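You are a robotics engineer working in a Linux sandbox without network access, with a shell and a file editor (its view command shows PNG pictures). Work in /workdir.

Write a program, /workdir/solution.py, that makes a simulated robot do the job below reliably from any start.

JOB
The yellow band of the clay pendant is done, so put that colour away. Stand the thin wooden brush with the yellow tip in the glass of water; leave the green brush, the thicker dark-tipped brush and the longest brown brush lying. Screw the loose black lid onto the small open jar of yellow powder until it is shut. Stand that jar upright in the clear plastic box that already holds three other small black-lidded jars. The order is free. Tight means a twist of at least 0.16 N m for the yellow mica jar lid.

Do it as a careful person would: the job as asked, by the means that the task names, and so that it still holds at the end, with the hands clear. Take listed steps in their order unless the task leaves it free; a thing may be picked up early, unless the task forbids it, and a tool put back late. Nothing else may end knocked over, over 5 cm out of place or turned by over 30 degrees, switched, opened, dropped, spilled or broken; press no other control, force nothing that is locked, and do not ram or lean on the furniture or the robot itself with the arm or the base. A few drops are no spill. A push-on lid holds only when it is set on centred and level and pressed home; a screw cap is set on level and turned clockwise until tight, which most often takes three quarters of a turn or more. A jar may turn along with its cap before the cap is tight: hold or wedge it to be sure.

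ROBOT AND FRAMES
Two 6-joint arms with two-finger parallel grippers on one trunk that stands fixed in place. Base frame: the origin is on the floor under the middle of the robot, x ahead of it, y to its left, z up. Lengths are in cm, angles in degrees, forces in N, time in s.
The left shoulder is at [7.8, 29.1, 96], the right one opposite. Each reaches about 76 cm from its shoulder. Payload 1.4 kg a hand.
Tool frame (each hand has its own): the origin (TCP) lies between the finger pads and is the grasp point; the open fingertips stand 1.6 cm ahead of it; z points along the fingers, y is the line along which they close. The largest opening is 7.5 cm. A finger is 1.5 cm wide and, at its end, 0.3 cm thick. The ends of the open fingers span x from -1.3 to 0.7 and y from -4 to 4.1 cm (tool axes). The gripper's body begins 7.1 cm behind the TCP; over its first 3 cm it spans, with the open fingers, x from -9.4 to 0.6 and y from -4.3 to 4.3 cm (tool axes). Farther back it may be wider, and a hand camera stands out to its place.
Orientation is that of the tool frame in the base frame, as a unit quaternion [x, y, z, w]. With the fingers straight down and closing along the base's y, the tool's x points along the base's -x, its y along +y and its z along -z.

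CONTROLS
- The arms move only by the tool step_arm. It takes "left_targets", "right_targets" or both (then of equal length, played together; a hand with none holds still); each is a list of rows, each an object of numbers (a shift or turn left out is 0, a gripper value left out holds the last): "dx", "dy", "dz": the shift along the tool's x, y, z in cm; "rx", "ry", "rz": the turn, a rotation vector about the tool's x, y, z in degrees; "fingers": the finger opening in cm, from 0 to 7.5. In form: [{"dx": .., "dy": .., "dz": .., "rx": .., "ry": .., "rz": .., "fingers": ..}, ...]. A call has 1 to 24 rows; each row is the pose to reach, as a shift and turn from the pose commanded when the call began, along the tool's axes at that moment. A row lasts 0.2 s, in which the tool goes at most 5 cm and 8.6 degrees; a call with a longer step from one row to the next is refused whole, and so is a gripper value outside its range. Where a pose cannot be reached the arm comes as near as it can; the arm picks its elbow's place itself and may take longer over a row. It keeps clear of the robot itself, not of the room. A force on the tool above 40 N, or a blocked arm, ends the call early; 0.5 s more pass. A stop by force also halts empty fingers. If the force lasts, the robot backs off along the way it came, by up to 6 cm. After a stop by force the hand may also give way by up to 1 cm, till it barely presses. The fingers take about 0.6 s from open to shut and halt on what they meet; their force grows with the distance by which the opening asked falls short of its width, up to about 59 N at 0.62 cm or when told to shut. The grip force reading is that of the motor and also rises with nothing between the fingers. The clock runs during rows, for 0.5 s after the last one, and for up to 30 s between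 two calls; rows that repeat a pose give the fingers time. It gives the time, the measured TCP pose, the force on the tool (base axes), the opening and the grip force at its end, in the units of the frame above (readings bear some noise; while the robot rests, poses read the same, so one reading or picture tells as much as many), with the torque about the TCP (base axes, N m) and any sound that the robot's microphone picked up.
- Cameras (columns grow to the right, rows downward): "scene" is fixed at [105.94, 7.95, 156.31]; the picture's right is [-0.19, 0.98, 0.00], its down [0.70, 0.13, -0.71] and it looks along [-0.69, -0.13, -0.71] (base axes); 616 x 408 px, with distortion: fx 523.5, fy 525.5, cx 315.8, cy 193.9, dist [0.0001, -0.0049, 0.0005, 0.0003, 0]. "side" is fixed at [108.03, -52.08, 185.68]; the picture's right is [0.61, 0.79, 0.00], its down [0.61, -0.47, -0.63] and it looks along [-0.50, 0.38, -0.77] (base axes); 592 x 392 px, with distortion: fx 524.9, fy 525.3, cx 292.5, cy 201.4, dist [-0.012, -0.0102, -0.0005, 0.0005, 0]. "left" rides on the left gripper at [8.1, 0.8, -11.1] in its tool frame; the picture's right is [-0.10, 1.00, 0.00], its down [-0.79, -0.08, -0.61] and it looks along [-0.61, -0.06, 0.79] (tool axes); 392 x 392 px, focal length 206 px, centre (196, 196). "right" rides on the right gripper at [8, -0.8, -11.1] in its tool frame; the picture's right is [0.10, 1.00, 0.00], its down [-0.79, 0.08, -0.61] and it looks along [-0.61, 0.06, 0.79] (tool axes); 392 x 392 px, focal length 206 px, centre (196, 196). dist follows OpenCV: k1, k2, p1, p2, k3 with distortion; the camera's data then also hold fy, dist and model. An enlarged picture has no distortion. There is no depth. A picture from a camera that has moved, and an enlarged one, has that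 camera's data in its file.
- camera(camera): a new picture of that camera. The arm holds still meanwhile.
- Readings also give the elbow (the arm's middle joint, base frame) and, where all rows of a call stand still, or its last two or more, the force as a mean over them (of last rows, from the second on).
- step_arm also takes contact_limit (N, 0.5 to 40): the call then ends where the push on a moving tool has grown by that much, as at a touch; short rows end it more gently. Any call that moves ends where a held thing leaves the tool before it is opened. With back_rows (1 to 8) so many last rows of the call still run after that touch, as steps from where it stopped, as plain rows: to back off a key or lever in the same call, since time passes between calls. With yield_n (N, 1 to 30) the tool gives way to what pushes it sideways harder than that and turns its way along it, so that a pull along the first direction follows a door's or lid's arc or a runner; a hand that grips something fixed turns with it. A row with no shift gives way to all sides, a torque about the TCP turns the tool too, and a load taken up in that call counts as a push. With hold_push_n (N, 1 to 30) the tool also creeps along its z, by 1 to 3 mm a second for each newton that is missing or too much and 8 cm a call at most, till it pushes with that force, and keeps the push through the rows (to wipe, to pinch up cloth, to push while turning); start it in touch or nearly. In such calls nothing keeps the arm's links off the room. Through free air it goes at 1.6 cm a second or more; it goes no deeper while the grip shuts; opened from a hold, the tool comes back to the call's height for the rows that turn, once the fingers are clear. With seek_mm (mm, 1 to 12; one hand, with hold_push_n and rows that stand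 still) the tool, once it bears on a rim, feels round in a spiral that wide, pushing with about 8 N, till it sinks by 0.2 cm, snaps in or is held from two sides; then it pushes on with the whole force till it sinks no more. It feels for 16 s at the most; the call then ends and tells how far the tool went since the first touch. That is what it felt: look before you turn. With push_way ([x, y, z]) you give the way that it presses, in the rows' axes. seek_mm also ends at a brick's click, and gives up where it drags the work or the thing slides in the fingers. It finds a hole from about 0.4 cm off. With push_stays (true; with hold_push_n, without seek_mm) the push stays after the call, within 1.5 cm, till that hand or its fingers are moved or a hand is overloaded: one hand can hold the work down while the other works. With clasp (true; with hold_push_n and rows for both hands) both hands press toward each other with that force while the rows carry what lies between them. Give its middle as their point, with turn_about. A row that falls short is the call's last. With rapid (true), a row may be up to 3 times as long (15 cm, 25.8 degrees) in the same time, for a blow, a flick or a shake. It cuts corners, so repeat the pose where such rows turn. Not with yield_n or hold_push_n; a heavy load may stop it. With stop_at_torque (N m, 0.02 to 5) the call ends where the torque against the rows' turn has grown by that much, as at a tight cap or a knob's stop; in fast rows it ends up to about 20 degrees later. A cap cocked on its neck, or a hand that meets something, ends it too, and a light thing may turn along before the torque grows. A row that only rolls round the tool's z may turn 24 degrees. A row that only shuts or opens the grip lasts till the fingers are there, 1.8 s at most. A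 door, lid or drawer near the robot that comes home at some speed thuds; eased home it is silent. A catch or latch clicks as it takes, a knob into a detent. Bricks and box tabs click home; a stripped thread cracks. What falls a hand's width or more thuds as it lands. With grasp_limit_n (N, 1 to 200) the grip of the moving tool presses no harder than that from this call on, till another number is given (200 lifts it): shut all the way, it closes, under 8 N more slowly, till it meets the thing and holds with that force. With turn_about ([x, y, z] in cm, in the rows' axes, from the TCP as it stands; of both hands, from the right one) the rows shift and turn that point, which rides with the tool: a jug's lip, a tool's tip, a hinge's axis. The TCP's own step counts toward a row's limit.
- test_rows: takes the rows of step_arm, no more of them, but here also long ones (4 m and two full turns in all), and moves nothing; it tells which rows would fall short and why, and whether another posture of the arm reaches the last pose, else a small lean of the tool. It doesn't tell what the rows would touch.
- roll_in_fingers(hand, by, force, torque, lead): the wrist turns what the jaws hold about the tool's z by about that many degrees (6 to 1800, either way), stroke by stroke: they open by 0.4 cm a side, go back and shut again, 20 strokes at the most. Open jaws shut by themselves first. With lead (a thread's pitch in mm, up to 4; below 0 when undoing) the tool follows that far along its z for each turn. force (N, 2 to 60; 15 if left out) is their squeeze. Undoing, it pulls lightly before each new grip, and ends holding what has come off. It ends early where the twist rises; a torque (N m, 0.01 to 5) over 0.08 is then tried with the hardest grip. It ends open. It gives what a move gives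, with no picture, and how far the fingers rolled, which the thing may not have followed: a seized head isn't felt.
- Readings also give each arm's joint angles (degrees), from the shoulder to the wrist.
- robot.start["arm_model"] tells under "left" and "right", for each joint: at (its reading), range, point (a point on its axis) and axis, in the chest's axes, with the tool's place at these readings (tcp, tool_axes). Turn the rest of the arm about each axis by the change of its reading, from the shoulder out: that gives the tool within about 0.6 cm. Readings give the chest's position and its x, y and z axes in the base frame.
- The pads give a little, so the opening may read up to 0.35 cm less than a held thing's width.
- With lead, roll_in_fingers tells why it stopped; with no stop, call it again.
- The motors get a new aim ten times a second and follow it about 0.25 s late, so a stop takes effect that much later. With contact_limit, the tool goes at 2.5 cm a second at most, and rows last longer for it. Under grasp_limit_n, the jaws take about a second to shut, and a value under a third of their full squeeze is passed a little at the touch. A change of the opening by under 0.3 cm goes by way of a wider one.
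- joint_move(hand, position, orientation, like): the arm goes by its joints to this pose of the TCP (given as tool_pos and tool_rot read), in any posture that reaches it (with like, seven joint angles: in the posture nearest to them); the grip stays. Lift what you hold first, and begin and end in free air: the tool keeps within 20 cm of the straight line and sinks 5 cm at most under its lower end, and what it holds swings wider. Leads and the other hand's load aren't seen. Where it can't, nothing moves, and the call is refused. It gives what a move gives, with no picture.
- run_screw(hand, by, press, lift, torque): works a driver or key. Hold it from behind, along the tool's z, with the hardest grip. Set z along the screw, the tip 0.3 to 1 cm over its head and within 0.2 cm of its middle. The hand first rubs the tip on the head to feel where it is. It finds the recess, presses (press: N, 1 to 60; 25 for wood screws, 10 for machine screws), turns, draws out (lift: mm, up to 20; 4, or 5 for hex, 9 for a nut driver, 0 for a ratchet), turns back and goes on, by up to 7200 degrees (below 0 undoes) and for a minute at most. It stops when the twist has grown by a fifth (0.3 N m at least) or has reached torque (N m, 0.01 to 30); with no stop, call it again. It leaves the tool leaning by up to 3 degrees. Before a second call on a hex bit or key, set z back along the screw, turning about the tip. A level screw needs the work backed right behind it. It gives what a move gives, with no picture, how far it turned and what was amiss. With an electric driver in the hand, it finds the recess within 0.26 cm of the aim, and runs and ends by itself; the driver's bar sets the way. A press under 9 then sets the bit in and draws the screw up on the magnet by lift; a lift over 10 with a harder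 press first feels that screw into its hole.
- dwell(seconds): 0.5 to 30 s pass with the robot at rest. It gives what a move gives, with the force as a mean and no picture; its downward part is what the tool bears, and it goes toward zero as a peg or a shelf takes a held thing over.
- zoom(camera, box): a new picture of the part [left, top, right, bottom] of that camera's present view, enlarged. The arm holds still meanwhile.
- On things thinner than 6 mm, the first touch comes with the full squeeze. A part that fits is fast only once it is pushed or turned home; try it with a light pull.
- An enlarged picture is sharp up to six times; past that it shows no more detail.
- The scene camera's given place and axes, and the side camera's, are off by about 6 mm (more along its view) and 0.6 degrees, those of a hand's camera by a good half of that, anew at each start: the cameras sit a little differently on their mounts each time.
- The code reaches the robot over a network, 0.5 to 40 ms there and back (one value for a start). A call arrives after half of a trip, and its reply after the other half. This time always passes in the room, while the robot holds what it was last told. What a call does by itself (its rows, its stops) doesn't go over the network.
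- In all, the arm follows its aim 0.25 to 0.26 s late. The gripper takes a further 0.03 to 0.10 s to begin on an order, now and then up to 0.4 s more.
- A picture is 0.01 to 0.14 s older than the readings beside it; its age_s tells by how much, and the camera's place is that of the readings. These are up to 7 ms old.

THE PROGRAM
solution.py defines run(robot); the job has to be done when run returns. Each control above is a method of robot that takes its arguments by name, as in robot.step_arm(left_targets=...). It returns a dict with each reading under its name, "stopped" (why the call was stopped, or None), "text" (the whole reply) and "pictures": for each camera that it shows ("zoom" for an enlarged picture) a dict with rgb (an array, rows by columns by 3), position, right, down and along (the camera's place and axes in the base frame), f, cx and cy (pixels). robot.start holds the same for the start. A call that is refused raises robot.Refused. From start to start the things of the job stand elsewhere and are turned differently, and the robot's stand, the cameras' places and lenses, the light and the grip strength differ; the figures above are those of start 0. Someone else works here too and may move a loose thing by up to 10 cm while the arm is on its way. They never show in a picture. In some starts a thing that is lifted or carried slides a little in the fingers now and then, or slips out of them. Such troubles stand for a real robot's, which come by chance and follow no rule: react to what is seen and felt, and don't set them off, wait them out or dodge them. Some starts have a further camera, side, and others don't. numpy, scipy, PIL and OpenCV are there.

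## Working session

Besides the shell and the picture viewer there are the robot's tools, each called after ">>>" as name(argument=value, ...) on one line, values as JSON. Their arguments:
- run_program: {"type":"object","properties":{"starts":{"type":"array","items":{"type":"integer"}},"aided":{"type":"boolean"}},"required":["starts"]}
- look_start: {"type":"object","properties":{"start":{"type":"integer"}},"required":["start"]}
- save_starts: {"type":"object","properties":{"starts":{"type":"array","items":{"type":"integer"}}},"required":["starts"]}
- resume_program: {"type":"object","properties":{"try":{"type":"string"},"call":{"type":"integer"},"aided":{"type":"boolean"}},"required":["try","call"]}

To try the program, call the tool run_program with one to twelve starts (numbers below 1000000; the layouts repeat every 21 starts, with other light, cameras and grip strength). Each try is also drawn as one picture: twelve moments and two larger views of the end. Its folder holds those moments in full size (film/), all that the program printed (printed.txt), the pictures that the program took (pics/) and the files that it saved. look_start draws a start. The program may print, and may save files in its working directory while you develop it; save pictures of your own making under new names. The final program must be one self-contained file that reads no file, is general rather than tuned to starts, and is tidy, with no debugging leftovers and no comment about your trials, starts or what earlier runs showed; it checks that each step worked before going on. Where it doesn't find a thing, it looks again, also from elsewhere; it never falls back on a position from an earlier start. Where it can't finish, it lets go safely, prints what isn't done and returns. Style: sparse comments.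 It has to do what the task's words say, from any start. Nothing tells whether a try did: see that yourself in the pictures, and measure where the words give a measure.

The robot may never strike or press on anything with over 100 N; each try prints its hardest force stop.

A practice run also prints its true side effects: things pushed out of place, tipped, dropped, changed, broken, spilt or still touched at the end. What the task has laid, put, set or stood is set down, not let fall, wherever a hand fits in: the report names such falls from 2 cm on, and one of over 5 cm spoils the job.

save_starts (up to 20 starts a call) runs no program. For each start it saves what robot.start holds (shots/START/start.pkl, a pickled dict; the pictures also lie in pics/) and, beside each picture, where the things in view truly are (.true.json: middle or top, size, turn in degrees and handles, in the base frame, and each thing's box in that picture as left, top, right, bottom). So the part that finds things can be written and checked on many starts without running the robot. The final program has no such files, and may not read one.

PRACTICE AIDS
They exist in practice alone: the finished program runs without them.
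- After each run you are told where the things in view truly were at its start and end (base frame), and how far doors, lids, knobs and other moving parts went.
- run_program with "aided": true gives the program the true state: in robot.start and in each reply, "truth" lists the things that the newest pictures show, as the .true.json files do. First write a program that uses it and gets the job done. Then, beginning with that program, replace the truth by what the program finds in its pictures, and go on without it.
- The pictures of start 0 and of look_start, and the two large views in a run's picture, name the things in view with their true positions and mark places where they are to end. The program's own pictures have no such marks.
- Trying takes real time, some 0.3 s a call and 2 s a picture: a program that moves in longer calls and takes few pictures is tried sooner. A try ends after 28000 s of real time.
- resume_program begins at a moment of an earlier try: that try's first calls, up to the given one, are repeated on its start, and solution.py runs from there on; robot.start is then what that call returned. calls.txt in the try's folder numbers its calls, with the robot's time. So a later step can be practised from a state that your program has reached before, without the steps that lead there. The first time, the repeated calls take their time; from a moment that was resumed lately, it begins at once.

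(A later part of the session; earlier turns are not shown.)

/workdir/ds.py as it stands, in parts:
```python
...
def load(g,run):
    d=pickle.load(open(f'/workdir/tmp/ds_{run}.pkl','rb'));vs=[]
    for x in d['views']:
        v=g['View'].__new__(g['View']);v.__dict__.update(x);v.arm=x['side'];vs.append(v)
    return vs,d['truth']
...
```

```bash
cd /workdir && cat src/p7_job.py
```

```text
# ---------------------------------------------------------------- the job

SURVEY = {"left": [(40, 24, 95, 10, 0), (50, 14, 93, -20, 18), (41, 6, 93.5, -35, 8), (39, 14, 93, -85, 0), (42, 16, 93, 45, 0)],
          "right": [(42, -22, 96, 0, 5), (54, -16, 95, 10, 25), (52, -2, 94, 35, 32), (42, -4, 95, 40, 15)]}
PARK = {"left": np.array([26.0, 30, 100]), "right": np.array([26.0, -30, 100])}
CRUISE = 14.0
OPENING = 4.6
YAWS = range(-180, 180, 10)


class Hold:
    """A thing in a hand: its reference point and axes in the tool frame, and where it was taken from."""

    def __init__(self, name, arm, place):
        self.name, self.arm, self.home = name, arm, place
        self.point, self.axes = arm.R.T @ (place - arm.p), arm.R.T
        self.pose, self.gap = (arm.p, arm.R), arm.gap

    @property
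    def place(self):
        return self.arm.p + self.arm.R @ self.point

    def upright(self, yaw):
        """The hand's attitude that holds the thing as it lay, at that yaw."""
        return turn([0, 0, yaw - yaw_of(self.axes.T)]) @ self.axes.T

    def check(self):
        if self.arm.gap < 0.5 * self.gap:
            raise Trouble(f"the {self.name} slipped out of the fingers")


def yaw_of(R):
    return bearing(np.cross(R[:, 1], UP))


class Job:
    def __init__(self, robot):
        self.robot = robot
        self.left, self.right = self.arms = Arm(robot, "left"), Arm(robot, "right")
        self.overhead = Overhead(robot)
        self.level, self.relief = WORKTOP, None
        self.known, self.last_seen = {}, {}
        self.hold, self.capped = None, False

    # ------------------------------------------------------------ looking

    def tour(self, arm, tips=None):
        views = []
        for x, y, z, yaw, tilt in SURVEY[arm.side]:
            arm.swing(np.array([x, y, z], float), attitude(yaw, tilt))
            views.append(arm.look())
            if tips is not None:
                tips.append(arm.look([98, 100, 294, 296]))
        self.park(arm)
        return views

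    def survey(self):
        views = [self.overhead.look()] + [arm.look() for arm in self.arms]
        self.right.swing(PARK["right"], attitude(0))
        for arm in self.arms:
            tips = []
            views += self.tour(arm, tips)
            place_camera(arm, tips)
        for reach in (9, 3.5):
            spots, _ = calibrate(views, self.arms, View(self.robot.start["pictures"]["scene"]), reach)
        self.overhead.C, self.overhead.R = views[0].C, views[0].R
        self.level = float(np.percentile(spots[:, 2], 30))
        self.relief = Relief(views, self.level)
        for name in ("glass", "jar", "lid", "brush", "box"):
            self.note(name, FINDERS[name](views, self.level))
        for k, ends in enumerate(find_rods(views, self.level)):
            if self.known["brush"] is None or self.relief.posts["brush"].clearance(ends.mean(0)[None]) > 0.5:
                self.relief.add(k, Post(ends + 0.35 * UP, 0.35))
        return views

    def note(self, name, place):
        """Keep where a thing is, or with None that this isn't known."""
        self.known[name] = place
        self.relief.posts.pop(name, None)
        if place is not None:
            self.last_seen[name] = place
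            if name == "box":
                self.relief.paint(place, 0.8, BOX_HEIGHT)
            elif name == "brush":
                self.relief.add(name, Post(place + 0.35 * UP, 0.35))
            else:
                self.relief.add(name, Post(place, RADIUS[name]))

    def glances(self, centre):
        """Fresh views of the surroundings of a place, from the scene camera and the nearer hand."""
        for arm in self.arms:
            self.park(arm)
        views = [self.overhead.look_at(centre, 16, 18, 8)]
        arm = min(self.arms, key=lambda a: apart(a.chain.points[0], centre))
        radial = bearing(centre - arm.chain.points[0])
        for yaw, back in ((radial - 50, -3), (radial, 4), (radial, -6), (radial + 50, -3)):
            p = at_height(centre - back * heading(yaw), self.level + CRUISE + 2)
            arm.swing(p, arm.leaning(p, attitude(yaw)))
            views.append(arm.look())
        return views

    def need(self, name):
        """Where a thing is; if that isn't known, it is looked for near its last place and then everywhere."""
        kind = "closed jar" if name == "jar" and self.capped else name
        if self.known[name] is None and name in self.last_seen:
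            centre = np.reshape(self.last_seen[name], (-1, 3)).mean(0)
            self.note(name, FINDERS[kind](self.glances(centre), self.level))
        if self.known[name] is None:
            for arm in self.arms:
                self.park(arm)
            views = [self.overhead.look()] + self.tour(self.left) + self.tour(self.right)
            self.note(name, FINDERS[kind](views, self.level))
        if self.known[name] is None:
            raise Trouble(f"the {name} was not found")
        return self.known[name]

    def approach(self, name, go, measure):
        """Bring a hand to a thing and measure it from there; follows it if it has been moved meanwhile."""
        for _ in range(4):
            place = self.need(name)
            arm = go(place)
            self.note(name, measure(arm, place))
            if self.known[name] is not None:
                return arm, self.known[name]
            print(f"The {name} is not where it was; looking for it.")
        raise Trouble(f"the {name} could not be seen from close by")

    # ------------------------------------------------------------ moving

    def choose(self, options, gap, but=(), load=np.zeros((0, 3)), most=70):
        """Of options (cost, arm, poses, ...), the one in reach whose poses crowd other things least; or None."""
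        points = np.concatenate([hand_points(gap), load])
        costs = [o[0] + max(self.relief.crowding(points @ R.T + p, but) for p, R in o[2]) for o in options]
        for k in np.argsort(costs):
            if costs[k] < most and all(options[k][1].reaches(*pose) for pose in options[k][2]):
                return options[k]
        return None

    def rise(self, arm, height=CRUISE):
        if arm.p[2] < self.level + height - 1.5:
            up = at_height(arm.p, self.level + height)
            arm.move(up, arm.leaning(up, arm.R))

    def park(self, arm):
        if apart(arm.p, PARK[arm.side]) > 5:
            self.rise(arm)
            arm.swing(PARK[arm.side], arm.leaning(PARK[arm.side], attitude(0)))

    def travel(self, arm, p, R, fingers=None):
        self.park(self.right if arm is self.left else self.left)
        if apart(arm.p, p) > 1.5 or abs(wrap(yaw_of(arm.R) - yaw_of(R))) > 100 or fingers is not None:
            self.rise(arm)
            over = at_height(p, max(p[2], self.level + CRUISE))
            arm.swing(over, arm.leaning(over, R), fingers)
        if self.hold:
            self.hold.check()
        arm.move(p, R, within=0.25)

    # ------------------------------------------------------------ round things

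    def grasps(self, name, top, arms, tilts):
        """The best grip on a lid or jar: (cost, arm, poses)."""
        options = []
        for arm, yaw, tilt in itertools.product(arms, YAWS, tilts):
            if abs(wrap(yaw - bearing(top - arm.chain.points[0]))) < 110:
                R = attitude(yaw, tilt)
                p = top - 0.1 * R[:, 0] + (0.45 - (0 if name == "lid" else 1.35 * min(tilt / 30, 1))) * UP
                options.append((0.2 * tilt, arm, [(p, R), (p + 3 * UP, R)]))
        return self.choose(options, OPENING, but=[name])

    def take(self, name, arms, tilts):
        kind = "closed jar" if name == "jar" and self.capped else name
        plan = {}

        def go(top):
            grasp = self.grasps(name, top, arms, tilts)
            if grasp is None:
                raise Trouble(f"there is no way to grip the {name}")
            _, arm, ((p, R), hover) = grasp
            plan.update(offset=p - top, R=R)
            self.travel(arm, *hover, fingers=OPENING)
            return arm

        arm, top = self.approach(name, go, lambda arm, top: MEASURES[kind](arm.look_at(top - UP, 4), top))
        arm.move(top + plan["offset"], plan["R"], within=0.15)
        arm.grip(0, 200)
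        self.note(name, None)
        if not 2.9 < arm.gap < 3.9:
            arm.grip(OPENING)
            raise Trouble(f"the fingers missed the {name}")
        self.hold = Hold(name, arm, top)
        arm.move(arm.p + 3 * UP, plan["R"])
        self.hold.check()

    def set_down(self, top, R):
        """Lower the held thing until it stands with its top there, and let go."""
        hold, arm = self.hold, self.hold.arm
        p = top - R @ hold.point
        arm.move(p + 0.5 * UP, R, within=0.2)
        hold.check()
        arm.move(p - 0.35 * UP, R, speed=0.3)
        self.release(OPENING)
        arm.move(at_height(arm.p, p[2] + 3), R, speed=1)
        self.note(hold.name, top)

    def release(self, gap):
        arm = self.hold.arm
        arm.relax()
        arm.grip(gap)
        self.hold = None

    def put(self, suits=lambda top: True):
        """Stand the held thing on a free spot near where it was taken, if possible on one that suits."""
        hold, arm = self.hold, self.hold.arm
        height = CLOSED_HEIGHT if hold.name == "jar" and self.capped else HEIGHT[hold.name]
        spots = [hold.home, *ring(hold.home, 0.7, 8)[0], *self.relief.free_spots(2.2)]
        tops = [at_height(spot, self.level + 0.1 + height) for spot in spots]
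        base = ring(-height * UP, RADIUS[hold.name], 16)[0]
        tops.sort(key=lambda top: self.relief.crowding(top + base) + apart(top, hold.home))
        for test in (suits, lambda top: True):
            for top in tops[:80]:
                attitudes = [hold.upright(yaw) for yaw in YAWS if abs(wrap(yaw - bearing(top - arm.chain.points[0]))) < 110]
                choice = self.choose([(0, arm, [(top - R @ hold.point + rise * UP, R) for rise in (0, 3)]) for R in attitudes], OPENING, most=25)
                if choice and test(top):
                    self.travel(arm, *choice[2][1])
                    return self.set_down(top, choice[2][0][1])
        raise Trouble(f"there is no room to set the {hold.name} down")

    # ------------------------------------------------------------ closing the jar

    def twist(self, top):
        """The left hand's best quarter turn over the jar: (cost, arm, poses)."""
        p = top + 1.1 * UP
        options = [(abs(wrap(yaw - 45 - bearing(top - self.left.chain.points[0]))) / -45, self.left,
                    [(p, attitude(yaw - a)) for a in (0, 45, 90)] + [(p + 3 * UP, attitude(yaw))]) for yaw in YAWS]
        return self.choose(options, 3.6, but=["jar", "lid"])

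    def cap_jar(self):
        arm, plan = self.left, {}
        self.take("lid", [arm], [0])
        hold = self.hold

        def go(top):
            twist = self.twist(top)
            if twist is None:
                raise Trouble("the hand cannot turn the lid where the jar stands")
            plan["R"] = twist[2][0][1]
            self.travel(arm, top + 4.6 * UP, plan["R"])
            return arm

        def measure(arm, top):
            hold.check()
            view = arm.look_at(top + 1.5 * UP, 4.5)
            axes = arm.R @ hold.axes
            lid, _ = fit(view, lambda v, t: lid_edges(v, t, axes), hold.place, 0.5)
            hold.point = arm.R.T @ (lid - arm.p)
            view.hide(np.concatenate([ring(lid - h * axes[:, 2], LID_RADIUS + 0.1, axes=axes)[0] for h in (0, LID_HEIGHT)]))
            return MEASURES["jar"](view, top)

        for _ in range(6):
            _, top = self.approach("jar", go, measure)
            if self.seat_lid(top, plan["R"]):
                self.capped, hold.name, hold.home = True, "jar", top
                self.note("jar", None)
                return
            arm.move(arm.p + 1.5 * UP, speed=0.5)
        raise Trouble("the lid does not go onto the jar")

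    def seat_lid(self, top, R):
        """Press the lid lightly on the jar's mouth and twist it, so that it slips over the neck."""
        arm, hold = self.left, self.hold
        arm.move(top + (LID_HEIGHT + 0.35) * UP - R @ hold.point, R, within=0.1)
        hold.check()
        pressed = top + (LID_HEIGHT - 0.75) * UP
        arm.move(pressed - R @ hold.point, R, speed=0.15)
        for _ in range(3):
            log("twist", arm, top[2] + LID_HEIGHT - hold.place[2], apart(hold.place, top), hold.point)
            if top[2] + LID_HEIGHT - hold.place[2] > 0.45:
                pressed = top + (LID_HEIGHT - 1.3) * UP
            arm.screw(pressed - R @ hold.point, R, pressed, 30, step=5.0)
            R = turn([0, 0, -30]) @ R
        log("twist", arm, top[2] + LID_HEIGHT - hold.place[2], apart(hold.place, top))
        if top[2] + LID_HEIGHT - hold.place[2] < 0.45:
            return False
        arm.move(top + (LID_HEIGHT - 1.4) * UP - R @ hold.point, R, speed=0.15)
        log("seated", arm, top[2] + LID_HEIGHT - hold.place[2], apart(hold.place, top))
        return True

    def meeting(self):
        """Poses in the air in which the left hand turns the lid and the right holds the jar from below."""
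        options = []
        for x, y, rise, way in itertools.product((35, 38, 41, 44), (10, 15, 20), (19, 21, 23), (80, 90, 100)):
            p, lean = np.array([x, y, self.level + rise]), turn(35 * np.cross(UP, heading(way)))
            turning = [(p, lean @ attitude(way - 35 - a)) for a in (0, 45, 90)]
            R = attitude(way, 90)
            holding = [(p - 3.6 * lean[:, 2] - back * R[:, 2], R) for back in (0, 3, 6, 9)]
            options.append((0.3 * rise - 0.1 * x + abs(way - 90) / 10, self.right, holding, turning))
        while options:
            choice = self.choose(options, 6.5)
            if choice is None:
                break
            if all(self.left.reaches(*pose) for pose in choice[3]):
                return choice[3][0], choice[2][0][1]
            options = [o for o in options if o is not choice]
        raise Trouble("the hands have no room to meet")

    def tighten(self):
        left, right, hold = self.left, self.right, self.hold
        (p, R), holding = self.meeting()
        left.move(left.p + 2.5 * UP, left.leaning(left.p + 2.5 * UP, attitude(yaw_of(left.R))), speed=1)
        self.travel(left, p, R)
        hold.check()
        axis = -R[:, 2]
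        foot = hold.place - (CLOSED_HEIGHT + 0.15) * axis
        back = foot + 0.6 * axis - 9 * holding[:, 2]
        right.swing(back + 4 * UP, holding, fingers=6.5)
        right.move(back, holding)
        right.move(foot + 0.6 * axis - 4.5 * holding[:, 2], holding, within=0.25)
        seen, score = fit(right.look_at(foot + 1.5 * axis, 4), lambda v, t: foot_edges(v, t, left.R), foot, 0.9, 0.7)
        log("foot", right, seen - foot, score)
        right.move(foot + 0.6 * axis, holding, within=0.15, speed=1)
        try:
            stopped = False
            for _ in range(9):
                right.grip(0, 200)
                hold.check()
                if not 2.9 < right.gap < 3.9:
                    raise Trouble("the right hand did not get hold of the jar")
                went = left.screw(left.p, R, hold.place, 90, step=3.0, stop_at_torque=0.3)
                log("turn", left, went)
                if stopped and left.stopped and went < 25:
                    return
                stopped = bool(left.stopped)
                hold.check()
                right.grip(5.5)
                left.screw(left.p, left.R, hold.place, -went)
                left.move(p, R, within=0.2)
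            raise Trouble("the lid does not get tight")
        finally:
            right.grip(6)
            right.move(back, holding)
            right.move(back + 4 * UP, holding)
            self.park(right)

    def close_jar(self):
        if self.capped:
            self.take("jar", [self.left], [0])
        else:
            self.cap_jar()
        self.tighten()
        self.put(lambda top: self.grasps('jar', top, [self.right], [42]))

    # ------------------------------------------------------------ the box

    def berths(self, corners, arms, attitudes):
        """The best place for the jar in the box: (cost, arm, poses, top)."""
        origin, a, b = corners[0], corners[1] - corners[0], corners[3] - corners[0]
        steps = [np.arange(2.6, np.linalg.norm(side) - 2.5, 0.7) for side in (a, b)]
        tops = [at_height(origin + i * unit(a) + j * unit(b), self.level + 0.15 + CLOSED_HEIGHT) for i, j in itertools.product(*steps)]
        around = np.concatenate([ring(-2.5 * UP, r, 16)[0] for r in (1.0, 1.9, 2.7)])
        tops = sorted((self.relief.crowding(top + around), k, top) for k, top in enumerate(tops))[:12]
        options = [(0.3 * cost + extra, arm, [(top - 0.9 * UP + rise * UP, R) for rise in (0, 4)], top, tilt)
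                   for (cost, _, top), arm, (extra, R, tilt) in itertools.product(tops, arms, attitudes)
                   if abs(wrap(yaw_of(R) - bearing(top - arm.chain.points[0]))) < 50]
        choice = self.choose(options, OPENING, but=["jar"])
        if choice is None:
            raise Trouble("there is no room for the jar in the box")
        return choice

    def box_jar(self):
        attitudes = [(0.3 * tilt, attitude(yaw, tilt), tilt) for yaw in YAWS for tilt in (0, 15, 30, 35, 40, 45, 50)]
        berth = self.berths(self.need("box"), self.arms, attitudes)
        log("berth", berth[1], berth[3], berth[4], yaw_of(berth[2][0][1]))
        self.take("jar", [berth[1]], range(berth[4] + 2, 56, 4))
        hold, arm, plan = self.hold, self.hold.arm, {}

        def go(corners):
            plan["berth"] = self.berths(corners, [arm], [(0, hold.upright(yaw), 0) for yaw in range(-180, 180, 5)])
            self.travel(arm, *plan["berth"][2][1])
            return arm

        self.approach("box", go, lambda arm, corners: MEASURES["box"](arm.look(), corners))
        log("berth", arm, plan["berth"][3])
        self.set_down(plan["berth"][3], plan["berth"][2][0][1])
        arm.look_at(plan["berth"][3], 5)

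    # ------------------------------------------------------------ the brush

    def stand_brush(self):
        plan = {}

        def go(ends):
            way = unit(ends[1] - ends[0])
            options = []
            for arm, length, tilt in itertools.product(self.arms, (10.5, 11.5, 12.5, 13.5), (10, 20)):
                R = attitude(bearing(way), tilt)
                p = at_height(ends[0] + length * way, self.level + 0.05) - R @ APEX
                options.append((0.1 * tilt + abs(length - 11.5) + apart(p, arm.chain.points[0]) / 10, arm, [(p, R), (p + 3 * UP, R)], length, tilt))
            grasp = self.choose(options, 1.9, but=["brush"])
            if grasp is None:
                raise Trouble("there is no way to grip the brush")
            plan.update(length=grasp[3], tilt=grasp[4])
            self.travel(grasp[1], *grasp[2][1], fingers=1.9)
            return grasp[1]

        arm, ends = self.approach("brush", go, lambda arm, ends: MEASURES["brush"](arm.look(), ends))
        way = unit(ends[1] - ends[0])
        R = attitude(bearing(way), plan["tilt"])
        p = at_height(ends[0] + plan["length"] * way, ends[0][2] - 0.35) - R @ APEX
        arm.move(p + 0.9 * UP, R, within=0.15)
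        arm.move(p - 0.1 * UP, R, speed=0.3)
        log("brush down", arm)
        arm.grip(0, 30)
        log("brush grip", arm)
        self.note("brush", None)
        if not 0.15 < arm.gap < 0.9:
            arm.grip(1.9)
            raise Trouble("the fingers missed the brush")
        hold = self.hold = Hold("brush", arm, ends[0])
        arm.move(arm.p + 3 * UP, R, speed=1)
        log("brush up", arm)
        hold.check()
        arm.look()

        def stance(rim, yaw):
            R = turn([0, 0, yaw]) @ turn([0, -BRUSH_RISE, 0]) @ turn([0, 0, -bearing(way)]) @ hold.axes.T
            return rim - (GLASS_DEPTH - 0.2) * UP - 1.9 * heading(yaw) - R @ hold.point, R

        def carry(rim):
            options = []
            for yaw in YAWS:
                p, R = stance(rim, yaw)
                options.append((abs(wrap(yaw - bearing(rim - arm.chain.points[0]))) / 30, arm,
                                [(p, R), (p - 5 * R[:, 2], R), (p + (GLASS_DEPTH + 2) * UP, R)], yaw))
            choice = self.choose(options, 3, but=["glass"])
            if choice is None:
                raise Trouble("the hand has no room at the glass")
            plan["yaw"] = choice[3]
            self.rise(arm, 19)
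            self.travel(arm, *choice[2][2])
            return arm

        _, rim = self.approach("glass", carry, lambda arm, rim: MEASURES["glass"](arm.look(), rim))
        log("over glass", arm)
        self.overhead.look_at(rim, 8, height=20)
        p, R = stance(rim, plan["yaw"])
        arm.move(p + 1.0 * UP, R, within=0.2)
        hold.check()
        arm.look()
        arm.move(p, R, speed=0.3)
        log("in glass", arm)
        self.release(3)
        arm.move(arm.p - 5 * R[:, 2] + UP, R, speed=1)
        arm.look()
        self.rise(arm, 22)

    def let_go(self):
        """Put back whatever a hand still holds."""
        hold = self.hold
        if hold is None:
            return
        if hold.arm.gap < 0.5 * hold.gap:
            self.release(5)
        elif hold.name == "brush":
            p, R = hold.pose
            self.rise(hold.arm, 19)
            self.travel(hold.arm, p + 3 * UP, R)
            hold.arm.move(p, R, speed=0.5)
            self.release(1.9)
        else:
            self.put()


def run(robot):
    job = Job(robot)
    job.survey()
    for step, aim in ((job.close_jar, "screw the lid on"), (job.box_jar, "stand the jar in the box"), (job.stand_brush, "stand the brush in the glass")):
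        for _ in range(3):
            try:
                step()
                break
            except (Trouble, robot.Refused) as trouble:
                print(f"Trying to {aim}: {trouble}.")
                job.let_go()
        else:
            print(f"Not done: {aim}.")
    for arm in job.arms:
        job.park(arm)
```

```bash
cd /workdir && for f in aid.py build.py devwrap.py dlog.py off.py rc.py mont.py ds.py; do echo "=== $f"; cat $f; done; ls runs runs/027_start3 runs/027_start3/film; cat runs/027_start3/log.txt; cat runs/027_start3/printed.txt
```

```text
=== aid.py
NAMES = {"lid": "yellow mica jar lid", "jar": "yellow mica jar", "closed jar": "yellow mica jar lid", "glass": "brush water glass", "brush": "round paint brush", "box": "clear pigment box"}

def true_thing(kind, back=400):
    for reply in [c[2] for c in REC.calls[::-1][:back]] + [REC.start] * (back > 100):
        t = reply.get("truth") if isinstance(reply, dict) else None
        for x in (t["things"] if isinstance(t, dict) else t or []):
            if x["name"] == NAMES[kind]:
                return x

def true_place(kind, back=400):
    x = true_thing(kind, back)
    if x is None:
        return None
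    c, way = np.array(x.get("centre", x.get("top")), float), heading(x["yaw"])
    if x.get("tilt", 0) > 10:
        print(kind, "is tilted", x["tilt"], c)
    if kind == "brush":
        return np.array([c + 10 * way, c - 10 * way])
    if kind == "box":
        side = np.cross(UP, way)
        return np.array([c + 7.65 * a * way + 5.65 * b * side for a, b in ((1, 1), (1, -1), (-1, -1), (-1, 1))])
    return c + {"lid": 0.73, "closed jar": 0.73, "jar": 1.6, "glass": 3.8}[kind] * UP

def measure_aided(kind):
    def measure(view, place):
        now = true_place(kind, 1)
        if now is None:
            now = true_place(kind)
        if np.abs(now - place).max() > 1:
            print("MOVED", kind, len(REC.calls), np.reshape(place, (-1, 3)).mean(0), np.reshape(now, (-1, 3)).mean(0))
            return None
        if kind in ("lid", "closed jar", "jar"):
            p, s = fit(view, jar_edges if kind == "jar" else lid_edges, place, 1)
            log("fit " + kind, view.arm, p - now, s)
            return p
        return now
    return measure

FINDERS = {k: (lambda views, level, k=k: true_place(k)) for k in NAMES}
MEASURES = {k: measure_aided(k) for k in NAMES}

def find_rods(views, level):
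    out = []
    for x in REC.start["truth"]["things"] if isinstance(REC.start["truth"], dict) else REC.start["truth"]:
        if x["name"].endswith("paint brush"):
            out.append(np.array(x["centre"]) + np.outer([1, -1], heading(x["yaw"])) * x["size"][0] / 2)
    return out
=== build.py
"""build.py final | dev [extra.py ...] [run:call]"""
import sys,glob
mode=sys.argv[1];extra=[a for a in sys.argv[2:] if a.endswith('.py')];rep=[a for a in sys.argv[2:] if ':' in a]
txt='\n\n'.join(open(f).read().strip('\n')+'\n' for f in sorted(glob.glob('src/p*.py'))+extra)
if mode=='dev':
    txt+='\n_REPLAY = %r\n'%((rep[0].split(':')[0],int(rep[0].split(':')[1])) if rep else None,)+open('devwrap.py').read()
compile(txt,'solution.py','exec');open('solution.py','w').write(txt);print(len(txt.splitlines()),'lines')
=== devwrap.py


# ================================================================ development wrapper
import pickle as _pickle, time as _time, traceback as _tb
np.set_printoptions(suppress=True, linewidth=220, precision=2)
_run = run


class _Recorder:
    def __init__(self, robot, old, upto):
        self._robot, self._old, self._upto, self.calls = robot, old, upto, []
        self.start = old["start"] if old else robot.start
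        self.Refused = robot.Refused
        self._warned = False

    def __getattr__(self, name):
        def call(**kw):
            n = len(self.calls)
            if self._old and n < self._upto:
                oname, okw, reply = self._old["calls"][n]
                if oname != name:
                    raise RuntimeError(f"replay diverges at call {n + 1}: {oname} vs {name}")
                if str(okw) != str(kw) and not self._warned:
                    self._warned = True
                    print("replay args differ from call", n + 1)
            else:
                try:
                    reply = getattr(self._robot, name)(**kw)
                except self.Refused as e:
                    reply = e.args
            self.calls.append((name, kw, reply))
            if isinstance(reply, tuple):
                raise self.Refused(*reply)
            return reply
        return call


def run(robot):
    old = _pickle.load(open(f"/workdir/runs/{_REPLAY[0]}/rec.pkl", "rb")) if _REPLAY else None
    rec = _Recorder(robot, old, _REPLAY[1] if _REPLAY else 0)
    globals()["REC"] = rec
    try:
        _run(rec)
    except Exception:
        print(_tb.format_exc()[-700:])
    finally:
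        _pickle.dump({"start": rec.start, "calls": rec.calls}, open("rec.pkl", "wb"))
        print("calls", len(rec.calls))
=== dlog.py
def log(tag, a, *more):
    LOG.append(" ".join(map(str, (tag, len(REC.calls), "p", a.p, "tilt", np.round(a.R[:2, 2] * 57.3), "yaw %.0f" % yaw_of(a.R), "F", np.round(a.force), "gap", a.gap, *[np.round(m, 2) for m in more], (a.stopped or "")[17:60]))))
    open("log.txt", "w").write("\n".join(LOG) + "\n")
LOG = []
=== off.py
"""offline helpers: load(run, extra files) -> namespace with the real code and a replaying robot"""
import glob,pickle,sys,numpy as np
np.set_printoptions(suppress=True,linewidth=220,precision=2)
class End(Exception): pass
class Replay:
    class Refused(Exception): pass
    def __init__(s,run):
        d=pickle.load(open(f'/workdir/runs/{run}/rec.pkl','rb'));s.start=d['start'];s.old=d['calls'];s.calls=[]
    def __getattr__(s,name):
        def call(**kw):
            if len(s.calls)>=len(s.old): raise End()
            n,k,r=s.old[len(s.calls)]
            if n!=name: raise End(f'diverges at {len(s.calls)+1}: {n} vs {name}')
            s.calls.append((n,k,r))
            if isinstance(r,tuple): raise s.Refused(*r)
            return r
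        return call
def code(*extra):
    g={}
    for f in sorted(glob.glob('/workdir/src/p*.py'))+list(extra): exec(compile(open(f).read(),f,'exec'),g)
    return g
def trace(run,*extra,moves=None):
    """replay a run with the present code; returns namespace g and all hand views"""
    if extra==('own',):
        g={};exec(compile(open(f'/workdir/runs/{run}/solution.py').read().split('\n_REPLAY =')[0],'own','exec'),g)
    else: g=code(*extra)
    rb=Replay(run);g['REC']=rb;got=[];Arm=g['Arm'];old=Arm.look;oc=Arm.command
    def look(self,box=None):
        v=old(self,box);v.gap=self.gap;v.n=len(rb.calls);got.append(v);return v
    def command(self,aims,*a,**k):
        q0=self.q.copy();r=oc(self,aims,*a,**k)
        if moves and len(rb.calls)>=moves: print('   ',len(rb.calls),len(aims),'moved',self.q-q0,'aim-q',self.aim-self.q,'p',self.p)
        return r
    Arm.look=look;Arm.command=command
    try: g['run'](rb)
    except End as e: print('END',e)
    return g,got
def draw(v,*sets,k=2):
    import cv2
    im=cv2.resize(v.rgb,None,fx=k,fy=k)
    for P,c in zip(sets,[(255,0,0),(0,255,0),(0,255,255),(255,0,255),(255,255,0)]*5):
        for u in v.pixel(np.array(P,float).reshape(-1,3)): cv2.circle(im,tuple(int(round(x)) for x in np.clip((u+.5)*k-.5,-1e4,1e4)),1,c,-1)
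    return im
=== rc.py
"""rc.py run n [n..] : print recorded calls"""
import sys,pickle,numpy as np
np.set_printoptions(suppress=True,linewidth=220,precision=2)
d=pickle.load(open(f'runs/{sys.argv[1]}/rec.pkl','rb'))
for n in sys.argv[2:]:
    name,kw,r=d['calls'][int(n)-1]
    print('==',n,name,{k:(len(v),np.round(list(v[-1].values()),2).tolist()) if 'targets' in k else v for k,v in kw.items()})
    if isinstance(r,tuple): print(r);continue
    side=[s for s in('left','right') if s+'_targets' in kw] or ['left','right']
    print(' | '.join(l for l in r['text'].split('\n') if not l.startswith(('chest',)+tuple({'left','right'}-set(side))) and 'elbow' not in l and 'rot' not in l))
=== mont.py
import sys
from PIL import Image, ImageDraw
def mont(files,out,cols=3,scale=1.0,labels=None):
    ims=[Image.open(f).convert('RGB') if isinstance(f,str) else Image.fromarray(f) for f in files]
    ims=[im.resize((int(im.width*scale),int(im.height*scale)),Image.LANCZOS) for im in ims]
    w=max(i.width for i in ims);h=max(i.height for i in ims)
    cols=min(cols,len(ims))
    W=Image.new('RGB',(w*cols,h*((len(ims)+cols-1)//cols)))
    for k,im in enumerate(ims):
        lab=labels[k] if labels else (files[k].split('/')[-1] if isinstance(files[k],str) else str(k))
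        ImageDraw.Draw(im).text((3,3),str(lab),fill='red')
        W.paste(im,(k%cols*w,k//cols*h))
    W.save(out)
if __name__=='__main__':
    mont(sys.argv[4:],sys.argv[1],int(sys.argv[2]),float(sys.argv[3]))
=== ds.py
"""ds.py run.. : replay the survey of a run and cache calibrated views in tmp/ds_RUN.pkl"""
import sys,pickle,off,numpy as np
def build(run,*extra):
    g=off.code(*extra);rb=off.Replay(run);g['REC']=rb
    arms,over,views=g['survey'](rb)
    out=[dict(rgb=v.rgb,C=v.C,R=v.R,f=v.f,c=v.c,mask=v.mask,side=v.arm.side if v.arm else None) for v in views]
    t=rb.start.get('truth');t=t['things'] if isinstance(t,dict) else t
    pickle.dump(dict(views=out,truth=t),open(f'tmp/ds_{run}.pkl','wb'))
def load(g,run):
    d=pickle.load(open(f'/workdir/tmp/ds_{run}.pkl','rb'));vs=[]
    for x in d['views']:
        v=g['View'].__new__(g['View']);v.__dict__.update(x);v.arm=x['side'];vs.append(v)
    return vs,d['truth']
if __name__=='__main__':
    for r in sys.argv[1:]: build(r,'e1.py')
runs:
003_start0
004_start0
005_start0
006_start0
006_start3
007_start0
007_start1
007_start15
007_start8
008_start0
009_start0
010_start0
011_start3
012_start0
013_start0
014_start0
015_start0
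016_start0
017_start0
018_start0
019_start0
020_start0
021_start0
022_start0
023_start0
024_start0
025_start0
026_start0
027_start1
027_start2
027_start3
027_start4
027_start5
027_start6
027_start7
027_start9

runs/027_start3:
calls.txt
film
film.png
log.txt
pics
printed.txt
rec.pkl
solution.py

runs/027_start3/film:
00_0s.png
01_13s.png
02_44s.png
03_58s.png
04_75s.png
05_98s.png
06_116s.png
07_138s.png
08_168s.png
09_188s.png
10_223s.png
11_241s.png
fit lid 52 p [43.06  9.22 84.89] tilt [-0.  0.] yaw 40 F [ 4. -1.  1.] gap 4.58 [ 0.09  0.   -0.41] 0.48 
fit jar 60 p [46.1  15.46 87.83] tilt [-1.  0.] yaw -50 F [-2.  1. -2.] gap 3.46 [ 0.07  0.14 -0.34] 0.6 
twist 63 p [46.26 15.44 83.83] tilt [0. 0.] yaw -50 F [ 1. -0.  1.] gap 3.46 0.76 0.06 [0.14 0.07 0.08] 
twist 64 p [46.41 14.93 83.76] tilt [ 1. -1.] yaw -80 F [ 8. -4.  1.] gap 3.46 0.83 0.62 [0.14 0.07 0.08] 
twist 65 p [46.32 14.79 83.78] tilt [ 1. -1.] yaw -110 F [ 7. -6.  1.] gap 3.46 0.82 0.78 [0.14 0.07 0.08] 
twist 66 p [45.94 14.9  83.75] tilt [ 1. -1.] yaw -140 F [ 4. -6.  2.] gap 3.46 0.84 0.7 
seated 67 p [46.04 15.27 83.6 ] tilt [ 0. -0.] yaw -140 F [-5.  1.  3.] gap 3.46 0.99 0.33 
foot 78 p [ 43.92   8.44 100.03] tilt [-0. 57.] yaw 90 F [-3. -3.  0.] gap 6.51 [-0.2  -0.08  0.12] 0.54 
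turn 81 p [ 44.4   15.   102.88] tilt [  1. -33.] yaw 42 F [1. 0. 1.] gap 3.46 18.52 (left hand): the torque grew by the amount 
turn 86 p [ 44.17  14.88 102.88] tilt [  0. -33.] yaw 59 F [4. 0. 2.] gap 3.43 1.6 (left hand): the torque grew by the amount 
berth 99 p [ 25.86 -30.08 100.2 ] tilt [1. 0.] yaw -1 F [ 3.  1. -0.] gap 5.98 [ 67.48 -13.62  83.58] 35 0.0 
fit closed jar 112 p [46.73 16.06 84.65] tilt [32. 11.] yaw 20 F [6. 9. 0.] gap 4.58 [ 0.36  0.19 -0.04] 0.64 
berth 119 p [ 67.4  -13.77  86.54] tilt [34. -0.] yaw -0 F [-6. -3. -1.] gap 3.46 [ 67.48 -13.62  83.58] 
brush down 135 p [36.1  13.94 81.5 ] tilt [ -0. -19.] yaw -88 F [0. 1. 4.] gap 1.85 
brush grip 136 p [36.28 13.84 81.51] tilt [  0. -19.] yaw -88 F [-0. -0.  4.] gap 0.38 
brush up 137 p [36.21 13.82 84.25] tilt [  1. -20.] yaw -88 F [ 1.  0. -2.] gap 0.38 
over glass 143 p [ 42.37   0.68 101.19] tilt [ 43. -36.] yaw -40 F [-0.  1.  1.] gap 0.38 
in glass 150 p [42.32  0.57 92.17] tilt [ 43. -36.] yaw -40 F [-0.  0.  2.] gap 0.38 
Trying to stand the brush in the glass: the right hand was stopped: stopped in row 6 (right hand): the force on the tool passed its limit at 40 N (the readings are from after the stop); the commanded pose is now the measured one.
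calls 156
```

```bash
cd /workdir && cat > tr.py <<'EOF'
"""tr.py run a b name.. : truth of things along calls"""
import sys,pickle,numpy as np
np.set_printoptions(suppress=True,linewidth=220,precision=2)
d=pickle.load(open(f'runs/{sys.argv[1]}/rec.pkl','rb'))
a,b=int(sys.argv[2]),int(sys.argv[3]);names=sys.argv[4:]
for n in range(a,b+1):
    name,kw,r=d['calls'][n-1]
    if isinstance(r,tuple): print(n,name,r);continue
    t=r.get('truth');t=t['things'] if isinstance(t,dict) else t or []
    s=''
    for x in t:
        if x['name'] in names: s+=f" | {x['name'][-7:]} {x.get('centre',x.get('top'))} y{x['yaw']} t{x.get('tilt',0)}"
    print(n,name[:6],[k[0] for k in kw if 'targets' in k],s,(r.get('stopped') or '')[:40])
EOF
python3 tr.py 027_start3 60 100 "yellow mica jar lid" "yellow mica jar"; python3 rc.py 027_start3 81 86 111 119 120 121 122 123 124 126 127
```

```text
60 zoom []  | ica jar [46.1, 15.5, 81.8] y161.0 t0 | jar lid [45.9, 15.5, 87.4] y179.0 t4 
61 step_a ['l']  | ica jar [46.1, 15.5, 81.8] y161.0 t0 | jar lid [46.0, 15.5, 84.5] y179.0 t4 
62 step_a ['l']  | ica jar [46.1, 15.5, 81.8] y161.0 t0 | jar lid [45.9, 15.5, 84.6] y179.0 t4 
63 step_a ['l']  | ica jar [46.1, 15.5, 81.8] y161.0 t0 | jar lid [46.0, 15.5, 83.5] y179.0 t4 
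64 step_a ['l']  | ica jar [46.4, 15.0, 81.9] y132.0 t4 | jar lid [46.3, 15.0, 83.4] y149.0 t4 
65 step_a ['l']  | ica jar [46.3, 14.7, 81.9] y102.0 t4 | jar lid [46.3, 14.8, 83.4] y119.0 t4 
66 step_a ['l']  | ica jar [46.0, 14.7, 81.9] y71.0 t4 | jar lid [46.0, 14.8, 83.4] y89.0 t4 
67 step_a ['l']  | ica jar [46.2, 15.1, 81.9] y72.0 t4 | jar lid [46.1, 15.1, 83.3] y89.0 t4 
68 step_a ['l']  | ica jar [45.9, 15.8, 83.8] y72.0 t2 | jar lid [45.9, 15.8, 85.3] y89.0 t2 
69 step_a ['l']  | ica jar [45.7, 16.0, 91.7] y72.0 t2 | jar lid [45.7, 16.0, 93.2] y89.0 t2 
70 step_a ['l']  | ica jar [40.7, 15.1, 97.8] y-139.0 t22 | jar lid [40.8, 15.6, 99.2] y-122.0 t22 
71 step_a ['l']  | ica jar [43.6, 13.5, 101.8] y-94.0 t33 | jar lid [43.7, 14.3, 103.1] y-74.0 t33 
72 step_a ['l']  | ica jar [43.7, 13.5, 101.6] y-94.0 t33 | jar lid [43.8, 14.3, 102.9] y-74.0 t33 
73 step_a ['l']  | ica jar [43.8, 13.5, 101.6] y-94.0 t33 | jar lid [43.9, 14.3, 102.8] y-74.0 t33 
74 step_a ['l']  | ica jar [43.6, 13.5, 101.2] y-93.0 t33 | jar lid [43.7, 14.3, 102.4] y-73.0 t33 
75 step_a ['r']  | ica jar [43.6, 13.5, 101.2] y-93.0 t33 | jar lid [43.7, 14.3, 102.4] y-73.0 t33 
76 step_a ['r']  | ica jar [43.6, 13.5, 101.2] y-93.0 t33 | jar lid [43.7, 14.3, 102.4] y-73.0 t33 
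77 step_a ['r']  | ica jar [43.6, 13.5, 101.2] y-93.0 t33 | jar lid [43.7, 14.3, 102.4] y-73.0 t33 
78 zoom []  | ica jar [43.6, 13.5, 101.2] y-93.0 t33 | jar lid [43.7, 14.3, 102.4] y-73.0 t33 
79 step_a ['r']  | ica jar [43.6, 13.5, 101.2] y-93.0 t33 | jar lid [43.7, 14.3, 102.4] y-73.0 t33 
80 step_a ['r']  | ica jar [43.9, 13.6, 101.2] y-94.0 t33 | jar lid [44.0, 14.4, 102.4] y-73.0 t33 
81 step_a ['l']  | ica jar [44.2, 13.7, 101.4] y-95.0 t33 | jar lid [44.2, 14.5, 102.6] y-95.0 t33 stopped in row 9 (left hand): the torque
82 step_a ['r']  | ica jar [44.2, 13.7, 101.4] y-95.0 t33 | jar lid [44.2, 14.5, 102.6] y-95.0 t33 
83 step_a ['l']  | ica jar [43.9, 13.4, 101.3] y-74.0 t34 | jar lid [44.0, 14.2, 102.6] y-74.0 t34 
84 step_a ['l']  | ica jar [43.7, 13.5, 101.3] y-74.0 t34 | jar lid [43.7, 14.3, 102.5] y-74.0 t34 
85 step_a ['r']  | ica jar [43.7, 13.5, 101.3] y-74.0 t34 | jar lid [43.8, 14.3, 102.5] y-74.0 t33 
86 step_a ['l']  | ica jar [43.9, 13.5, 101.4] y-75.0 t33 | jar lid [44.0, 14.3, 102.6] y-75.0 t33 stopped in row 3 (left hand): the torque
87 step_a ['r']  | ica jar [43.9, 13.5, 101.4] y-75.0 t33 | jar lid [44.0, 14.3, 102.6] y-75.0 t33 
88 step_a ['r']  | ica jar [43.9, 13.5, 101.4] y-75.0 t33 | jar lid [44.0, 14.3, 102.6] y-75.0 t33 
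89 step_a ['r']  | ica jar [43.9, 13.5, 101.4] y-75.0 t34 | jar lid [44.0, 14.3, 102.6] y-76.0 t34 
90 step_a ['r']  | ica jar [43.9, 13.5, 101.4] y-75.0 t34 | jar lid [43.9, 14.3, 102.6] y-76.0 t34 
91 step_a ['l']  | ica jar [46.4, 16.4, 91.7] y-131.0 t3 | jar lid [46.4, 16.3, 93.2] y-131.0 t3 
92 step_a ['l']  | ica jar [46.3, 16.5, 83.7] y-131.0 t4 | jar lid [46.3, 16.4, 85.2] y-131.0 t4 
93 step_a ['l']  | ica jar [46.2, 16.5, 84.3] y-131.0 t4 | jar lid [46.3, 16.4, 85.7] y-132.0 t4 
94 step_a ['l']  | ica jar [46.5, 16.4, 84.7] y-131.0 t3 | jar lid [46.5, 16.4, 86.1] y-132.0 t3 
95 step_a ['l']  | ica jar [46.6, 16.4, 82.3] y-131.0 t3 | jar lid [46.6, 16.3, 83.8] y-132.0 t3 
96 step_a ['l']  | ica jar [46.6, 16.4, 81.8] y-131.0 t3 | jar lid [46.6, 16.3, 83.3] y-132.0 t3 
97 step_a ['l']  | ica jar [46.6, 16.4, 81.9] y-131.0 t3 | jar lid [46.6, 16.3, 83.3] y-132.0 t3 
98 step_a ['l']  | ica jar [46.6, 16.4, 81.8] y-131.0 t0 | jar lid [46.6, 16.4, 83.2] y-132.0 t0 
99 step_a ['l']  | ica jar [46.6, 16.4, 81.8] y-131.0 t0 | jar lid [46.6, 16.4, 83.2] y-132.0 t0 
100 step_a ['l']  | ica jar [46.6, 16.4, 81.8] y-131.0 t0 | jar lid [46.6, 16.4, 83.2] y-132.0 t0 
== 81 step_arm {'left_targets': (24, [0.47, -0.41, -0.16, 0.34, -0.18, 72.89]), 'stop_at_torque': 0.3}
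time_s: 107.2 | left_tool_pos: [44.01, 14.75, 103.54] | left_force: [0.9, 0.5, 0.6] | left_wrist_torque: [-0.05, 0.02, -0.07] | left_finger_gap: 3.46 | left_grip_force: 50.5 | left_joint angles: [4.6, 28.6, 0.0, 66.6, 76.5, 54.0, 41.9] | left joints allow a turn about the tool's z of: [170.0, -70.0] | stopped in row 9 (left hand): the torque grew by the amount asked; the commanded pose is now the measured one
== 86 step_arm {'left_targets': (24, [0.22, -0.39, 0.19, 0.48, 0.1, 72.39]), 'stop_at_torque': 0.3}
time_s: 117.5 | left_tool_pos: [43.74, 14.64, 103.59] | left_force: [4.5, 0.3, 2.1] | left_wrist_torque: [-0.03, 0.02, -0.01] | left_finger_gap: 3.43 | left_grip_force: 50.7 | left_joint angles: [4.0, 26.3, 0.0, 71.1, 75.6, 54.3, 57.6] | left joints allow a turn about the tool's z of: [180.0, -60.0] | stopped in row 3 (left hand): the torque grew by the amount asked; the commanded pose is now the measured one
== 111 step_arm {'right_targets': (4, [0.24, -0.24, 0.3, 0.16, 0.1, 0.06])}
time_s: 169.1 | right_tool_pos: [45.46, 18.3, 86.2] | right_force: [5.8, 8.8, 0.3] | right_wrist_torque: [-0.06, 0.05, -0.02] | right_finger_gap: 4.58 | right_grip_force: 0.1 | right_joint angles: [54.4, 65.4, 0.0, 37.1, 40.8, 110.8, 28.4] | right joints allow a turn about the tool's z of: [90.0, -80.0]
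== 119 camera {'camera': 'right'}
taken
== 120 step_arm {'right_targets': (8, [2.21, -0.17, 2.61, -0.34, 0.11, 0.13])}
time_s: 184.9 | right_tool_pos: [67.6, -12.35, 85.03] | right_force: [5.6, 1.5, 1.8] | right_wrist_torque: [-0.07, 0.17, 0.04] | right_finger_gap: 3.46 | right_grip_force: 51.2 | right_joint angles: [18.0, 65.2, 0.0, 41.8, 30.7, 101.6, 14.3] | right joints allow a turn about the tool's z of: [100.0, -130.0]
== 121 step_arm {'right_targets': (4, [-0.79, 0.08, -0.64, -0.13, -0.59, 0.44])}
time_s: 186.2 | right_tool_pos: [67.47, -12.42, 85.12] | right_force: [1.8, 1.4, -0.9] | right_wrist_torque: [-0.06, -0.05, 0.0] | right_finger_gap: 3.46 | right_grip_force: 50.8 | right_joint angles: [18.0, 65.0, 0.0, 41.8, 31.3, 101.6, 14.3] | right joints allow a turn about the tool's z of: [100.0, -130.0]
== 122 step_arm {'right_targets': (6, [1.43, -0.1, 1.26, 0.14, 0.66, -0.16])}
time_s: 187.9 | right_tool_pos: [67.85, -12.28, 85.01] | right_force: [9.1, 3.3, 3.9] | right_wrist_torque: [-0.1, 0.21, 0.02] | right_finger_gap: 3.46 | right_grip_force: 50.8 | right_joint angles: [18.0, 64.8, 0.0, 43.2, 28.8, 101.5, 14.4] | right joints allow a turn about the tool's z of: [100.0, -130.0]
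== 123 step_arm {'right_targets': (2, [-1.54, 0.07, -0.81, -0.18, -1.97, 0.56])}
time_s: 188.9 | right_tool_pos: [67.77, -12.4, 85.17] | right_force: [7.1, 1.7, 0.2] | right_wrist_torque: [-0.08, 0.05, 0.01] | right_finger_gap: 3.46 | right_grip_force: 51.4 | right_joint angles: [17.9, 64.4, 0.0, 43.7, 28.8, 101.6, 14.3] | right joints allow a turn about the tool's z of: [100.0, -130.0]
== 124 step_arm {'right_targets': (2, [0.0, 0.0, 0.0, 0.0, 0.0, 0.0, 4.6])}
time_s: 190.0 | right_tool_pos: [67.67, -12.38, 84.88] | right_force: [5.3, 1.6, 1.0] | right_mean force: [6.78, 2.22, 0.75] | right_wrist_torque: [-0.04, 0.05, -0.02] | right_finger_gap: 4.58 | right_grip_force: 0.0 | right_joint angles: [18.0, 64.4, 0.0, 44.1, 28.6, 101.6, 14.3] | right joints allow a turn about the tool's z of: [100.0, -130.0]
== 126 zoom {'camera': 'right', 'box': [126, 77, 276, 228]}
2.60 times; it has an f, cx and cy of its own
== 127 step_arm {'right_targets': (10, [-5.59, -0.02, -6.05, -0.42, -4.29, 1.11])}
time_s: 194.2 | right_tool_pos: [65.93, -13.01, 90.53] | right_force: [-7.0, -2.8, -5.5] | right_wrist_torque: [0.02, 0.03, -0.05] | right_finger_gap: 4.58 | right_grip_force: 0.1 | right_joint angles: [17.9, 63.9, 0.0, 30.4, 47.0, 101.4, 14.3] | right joints allow a turn about the tool's z of: [100.0, -130.0] | stops so far: 1, the hardest at 40 N | stopped in row 6 (right hand): the force on the tool passed its limit at 40 N (the readings are from after the stop); the commanded pose is now the measured one
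```

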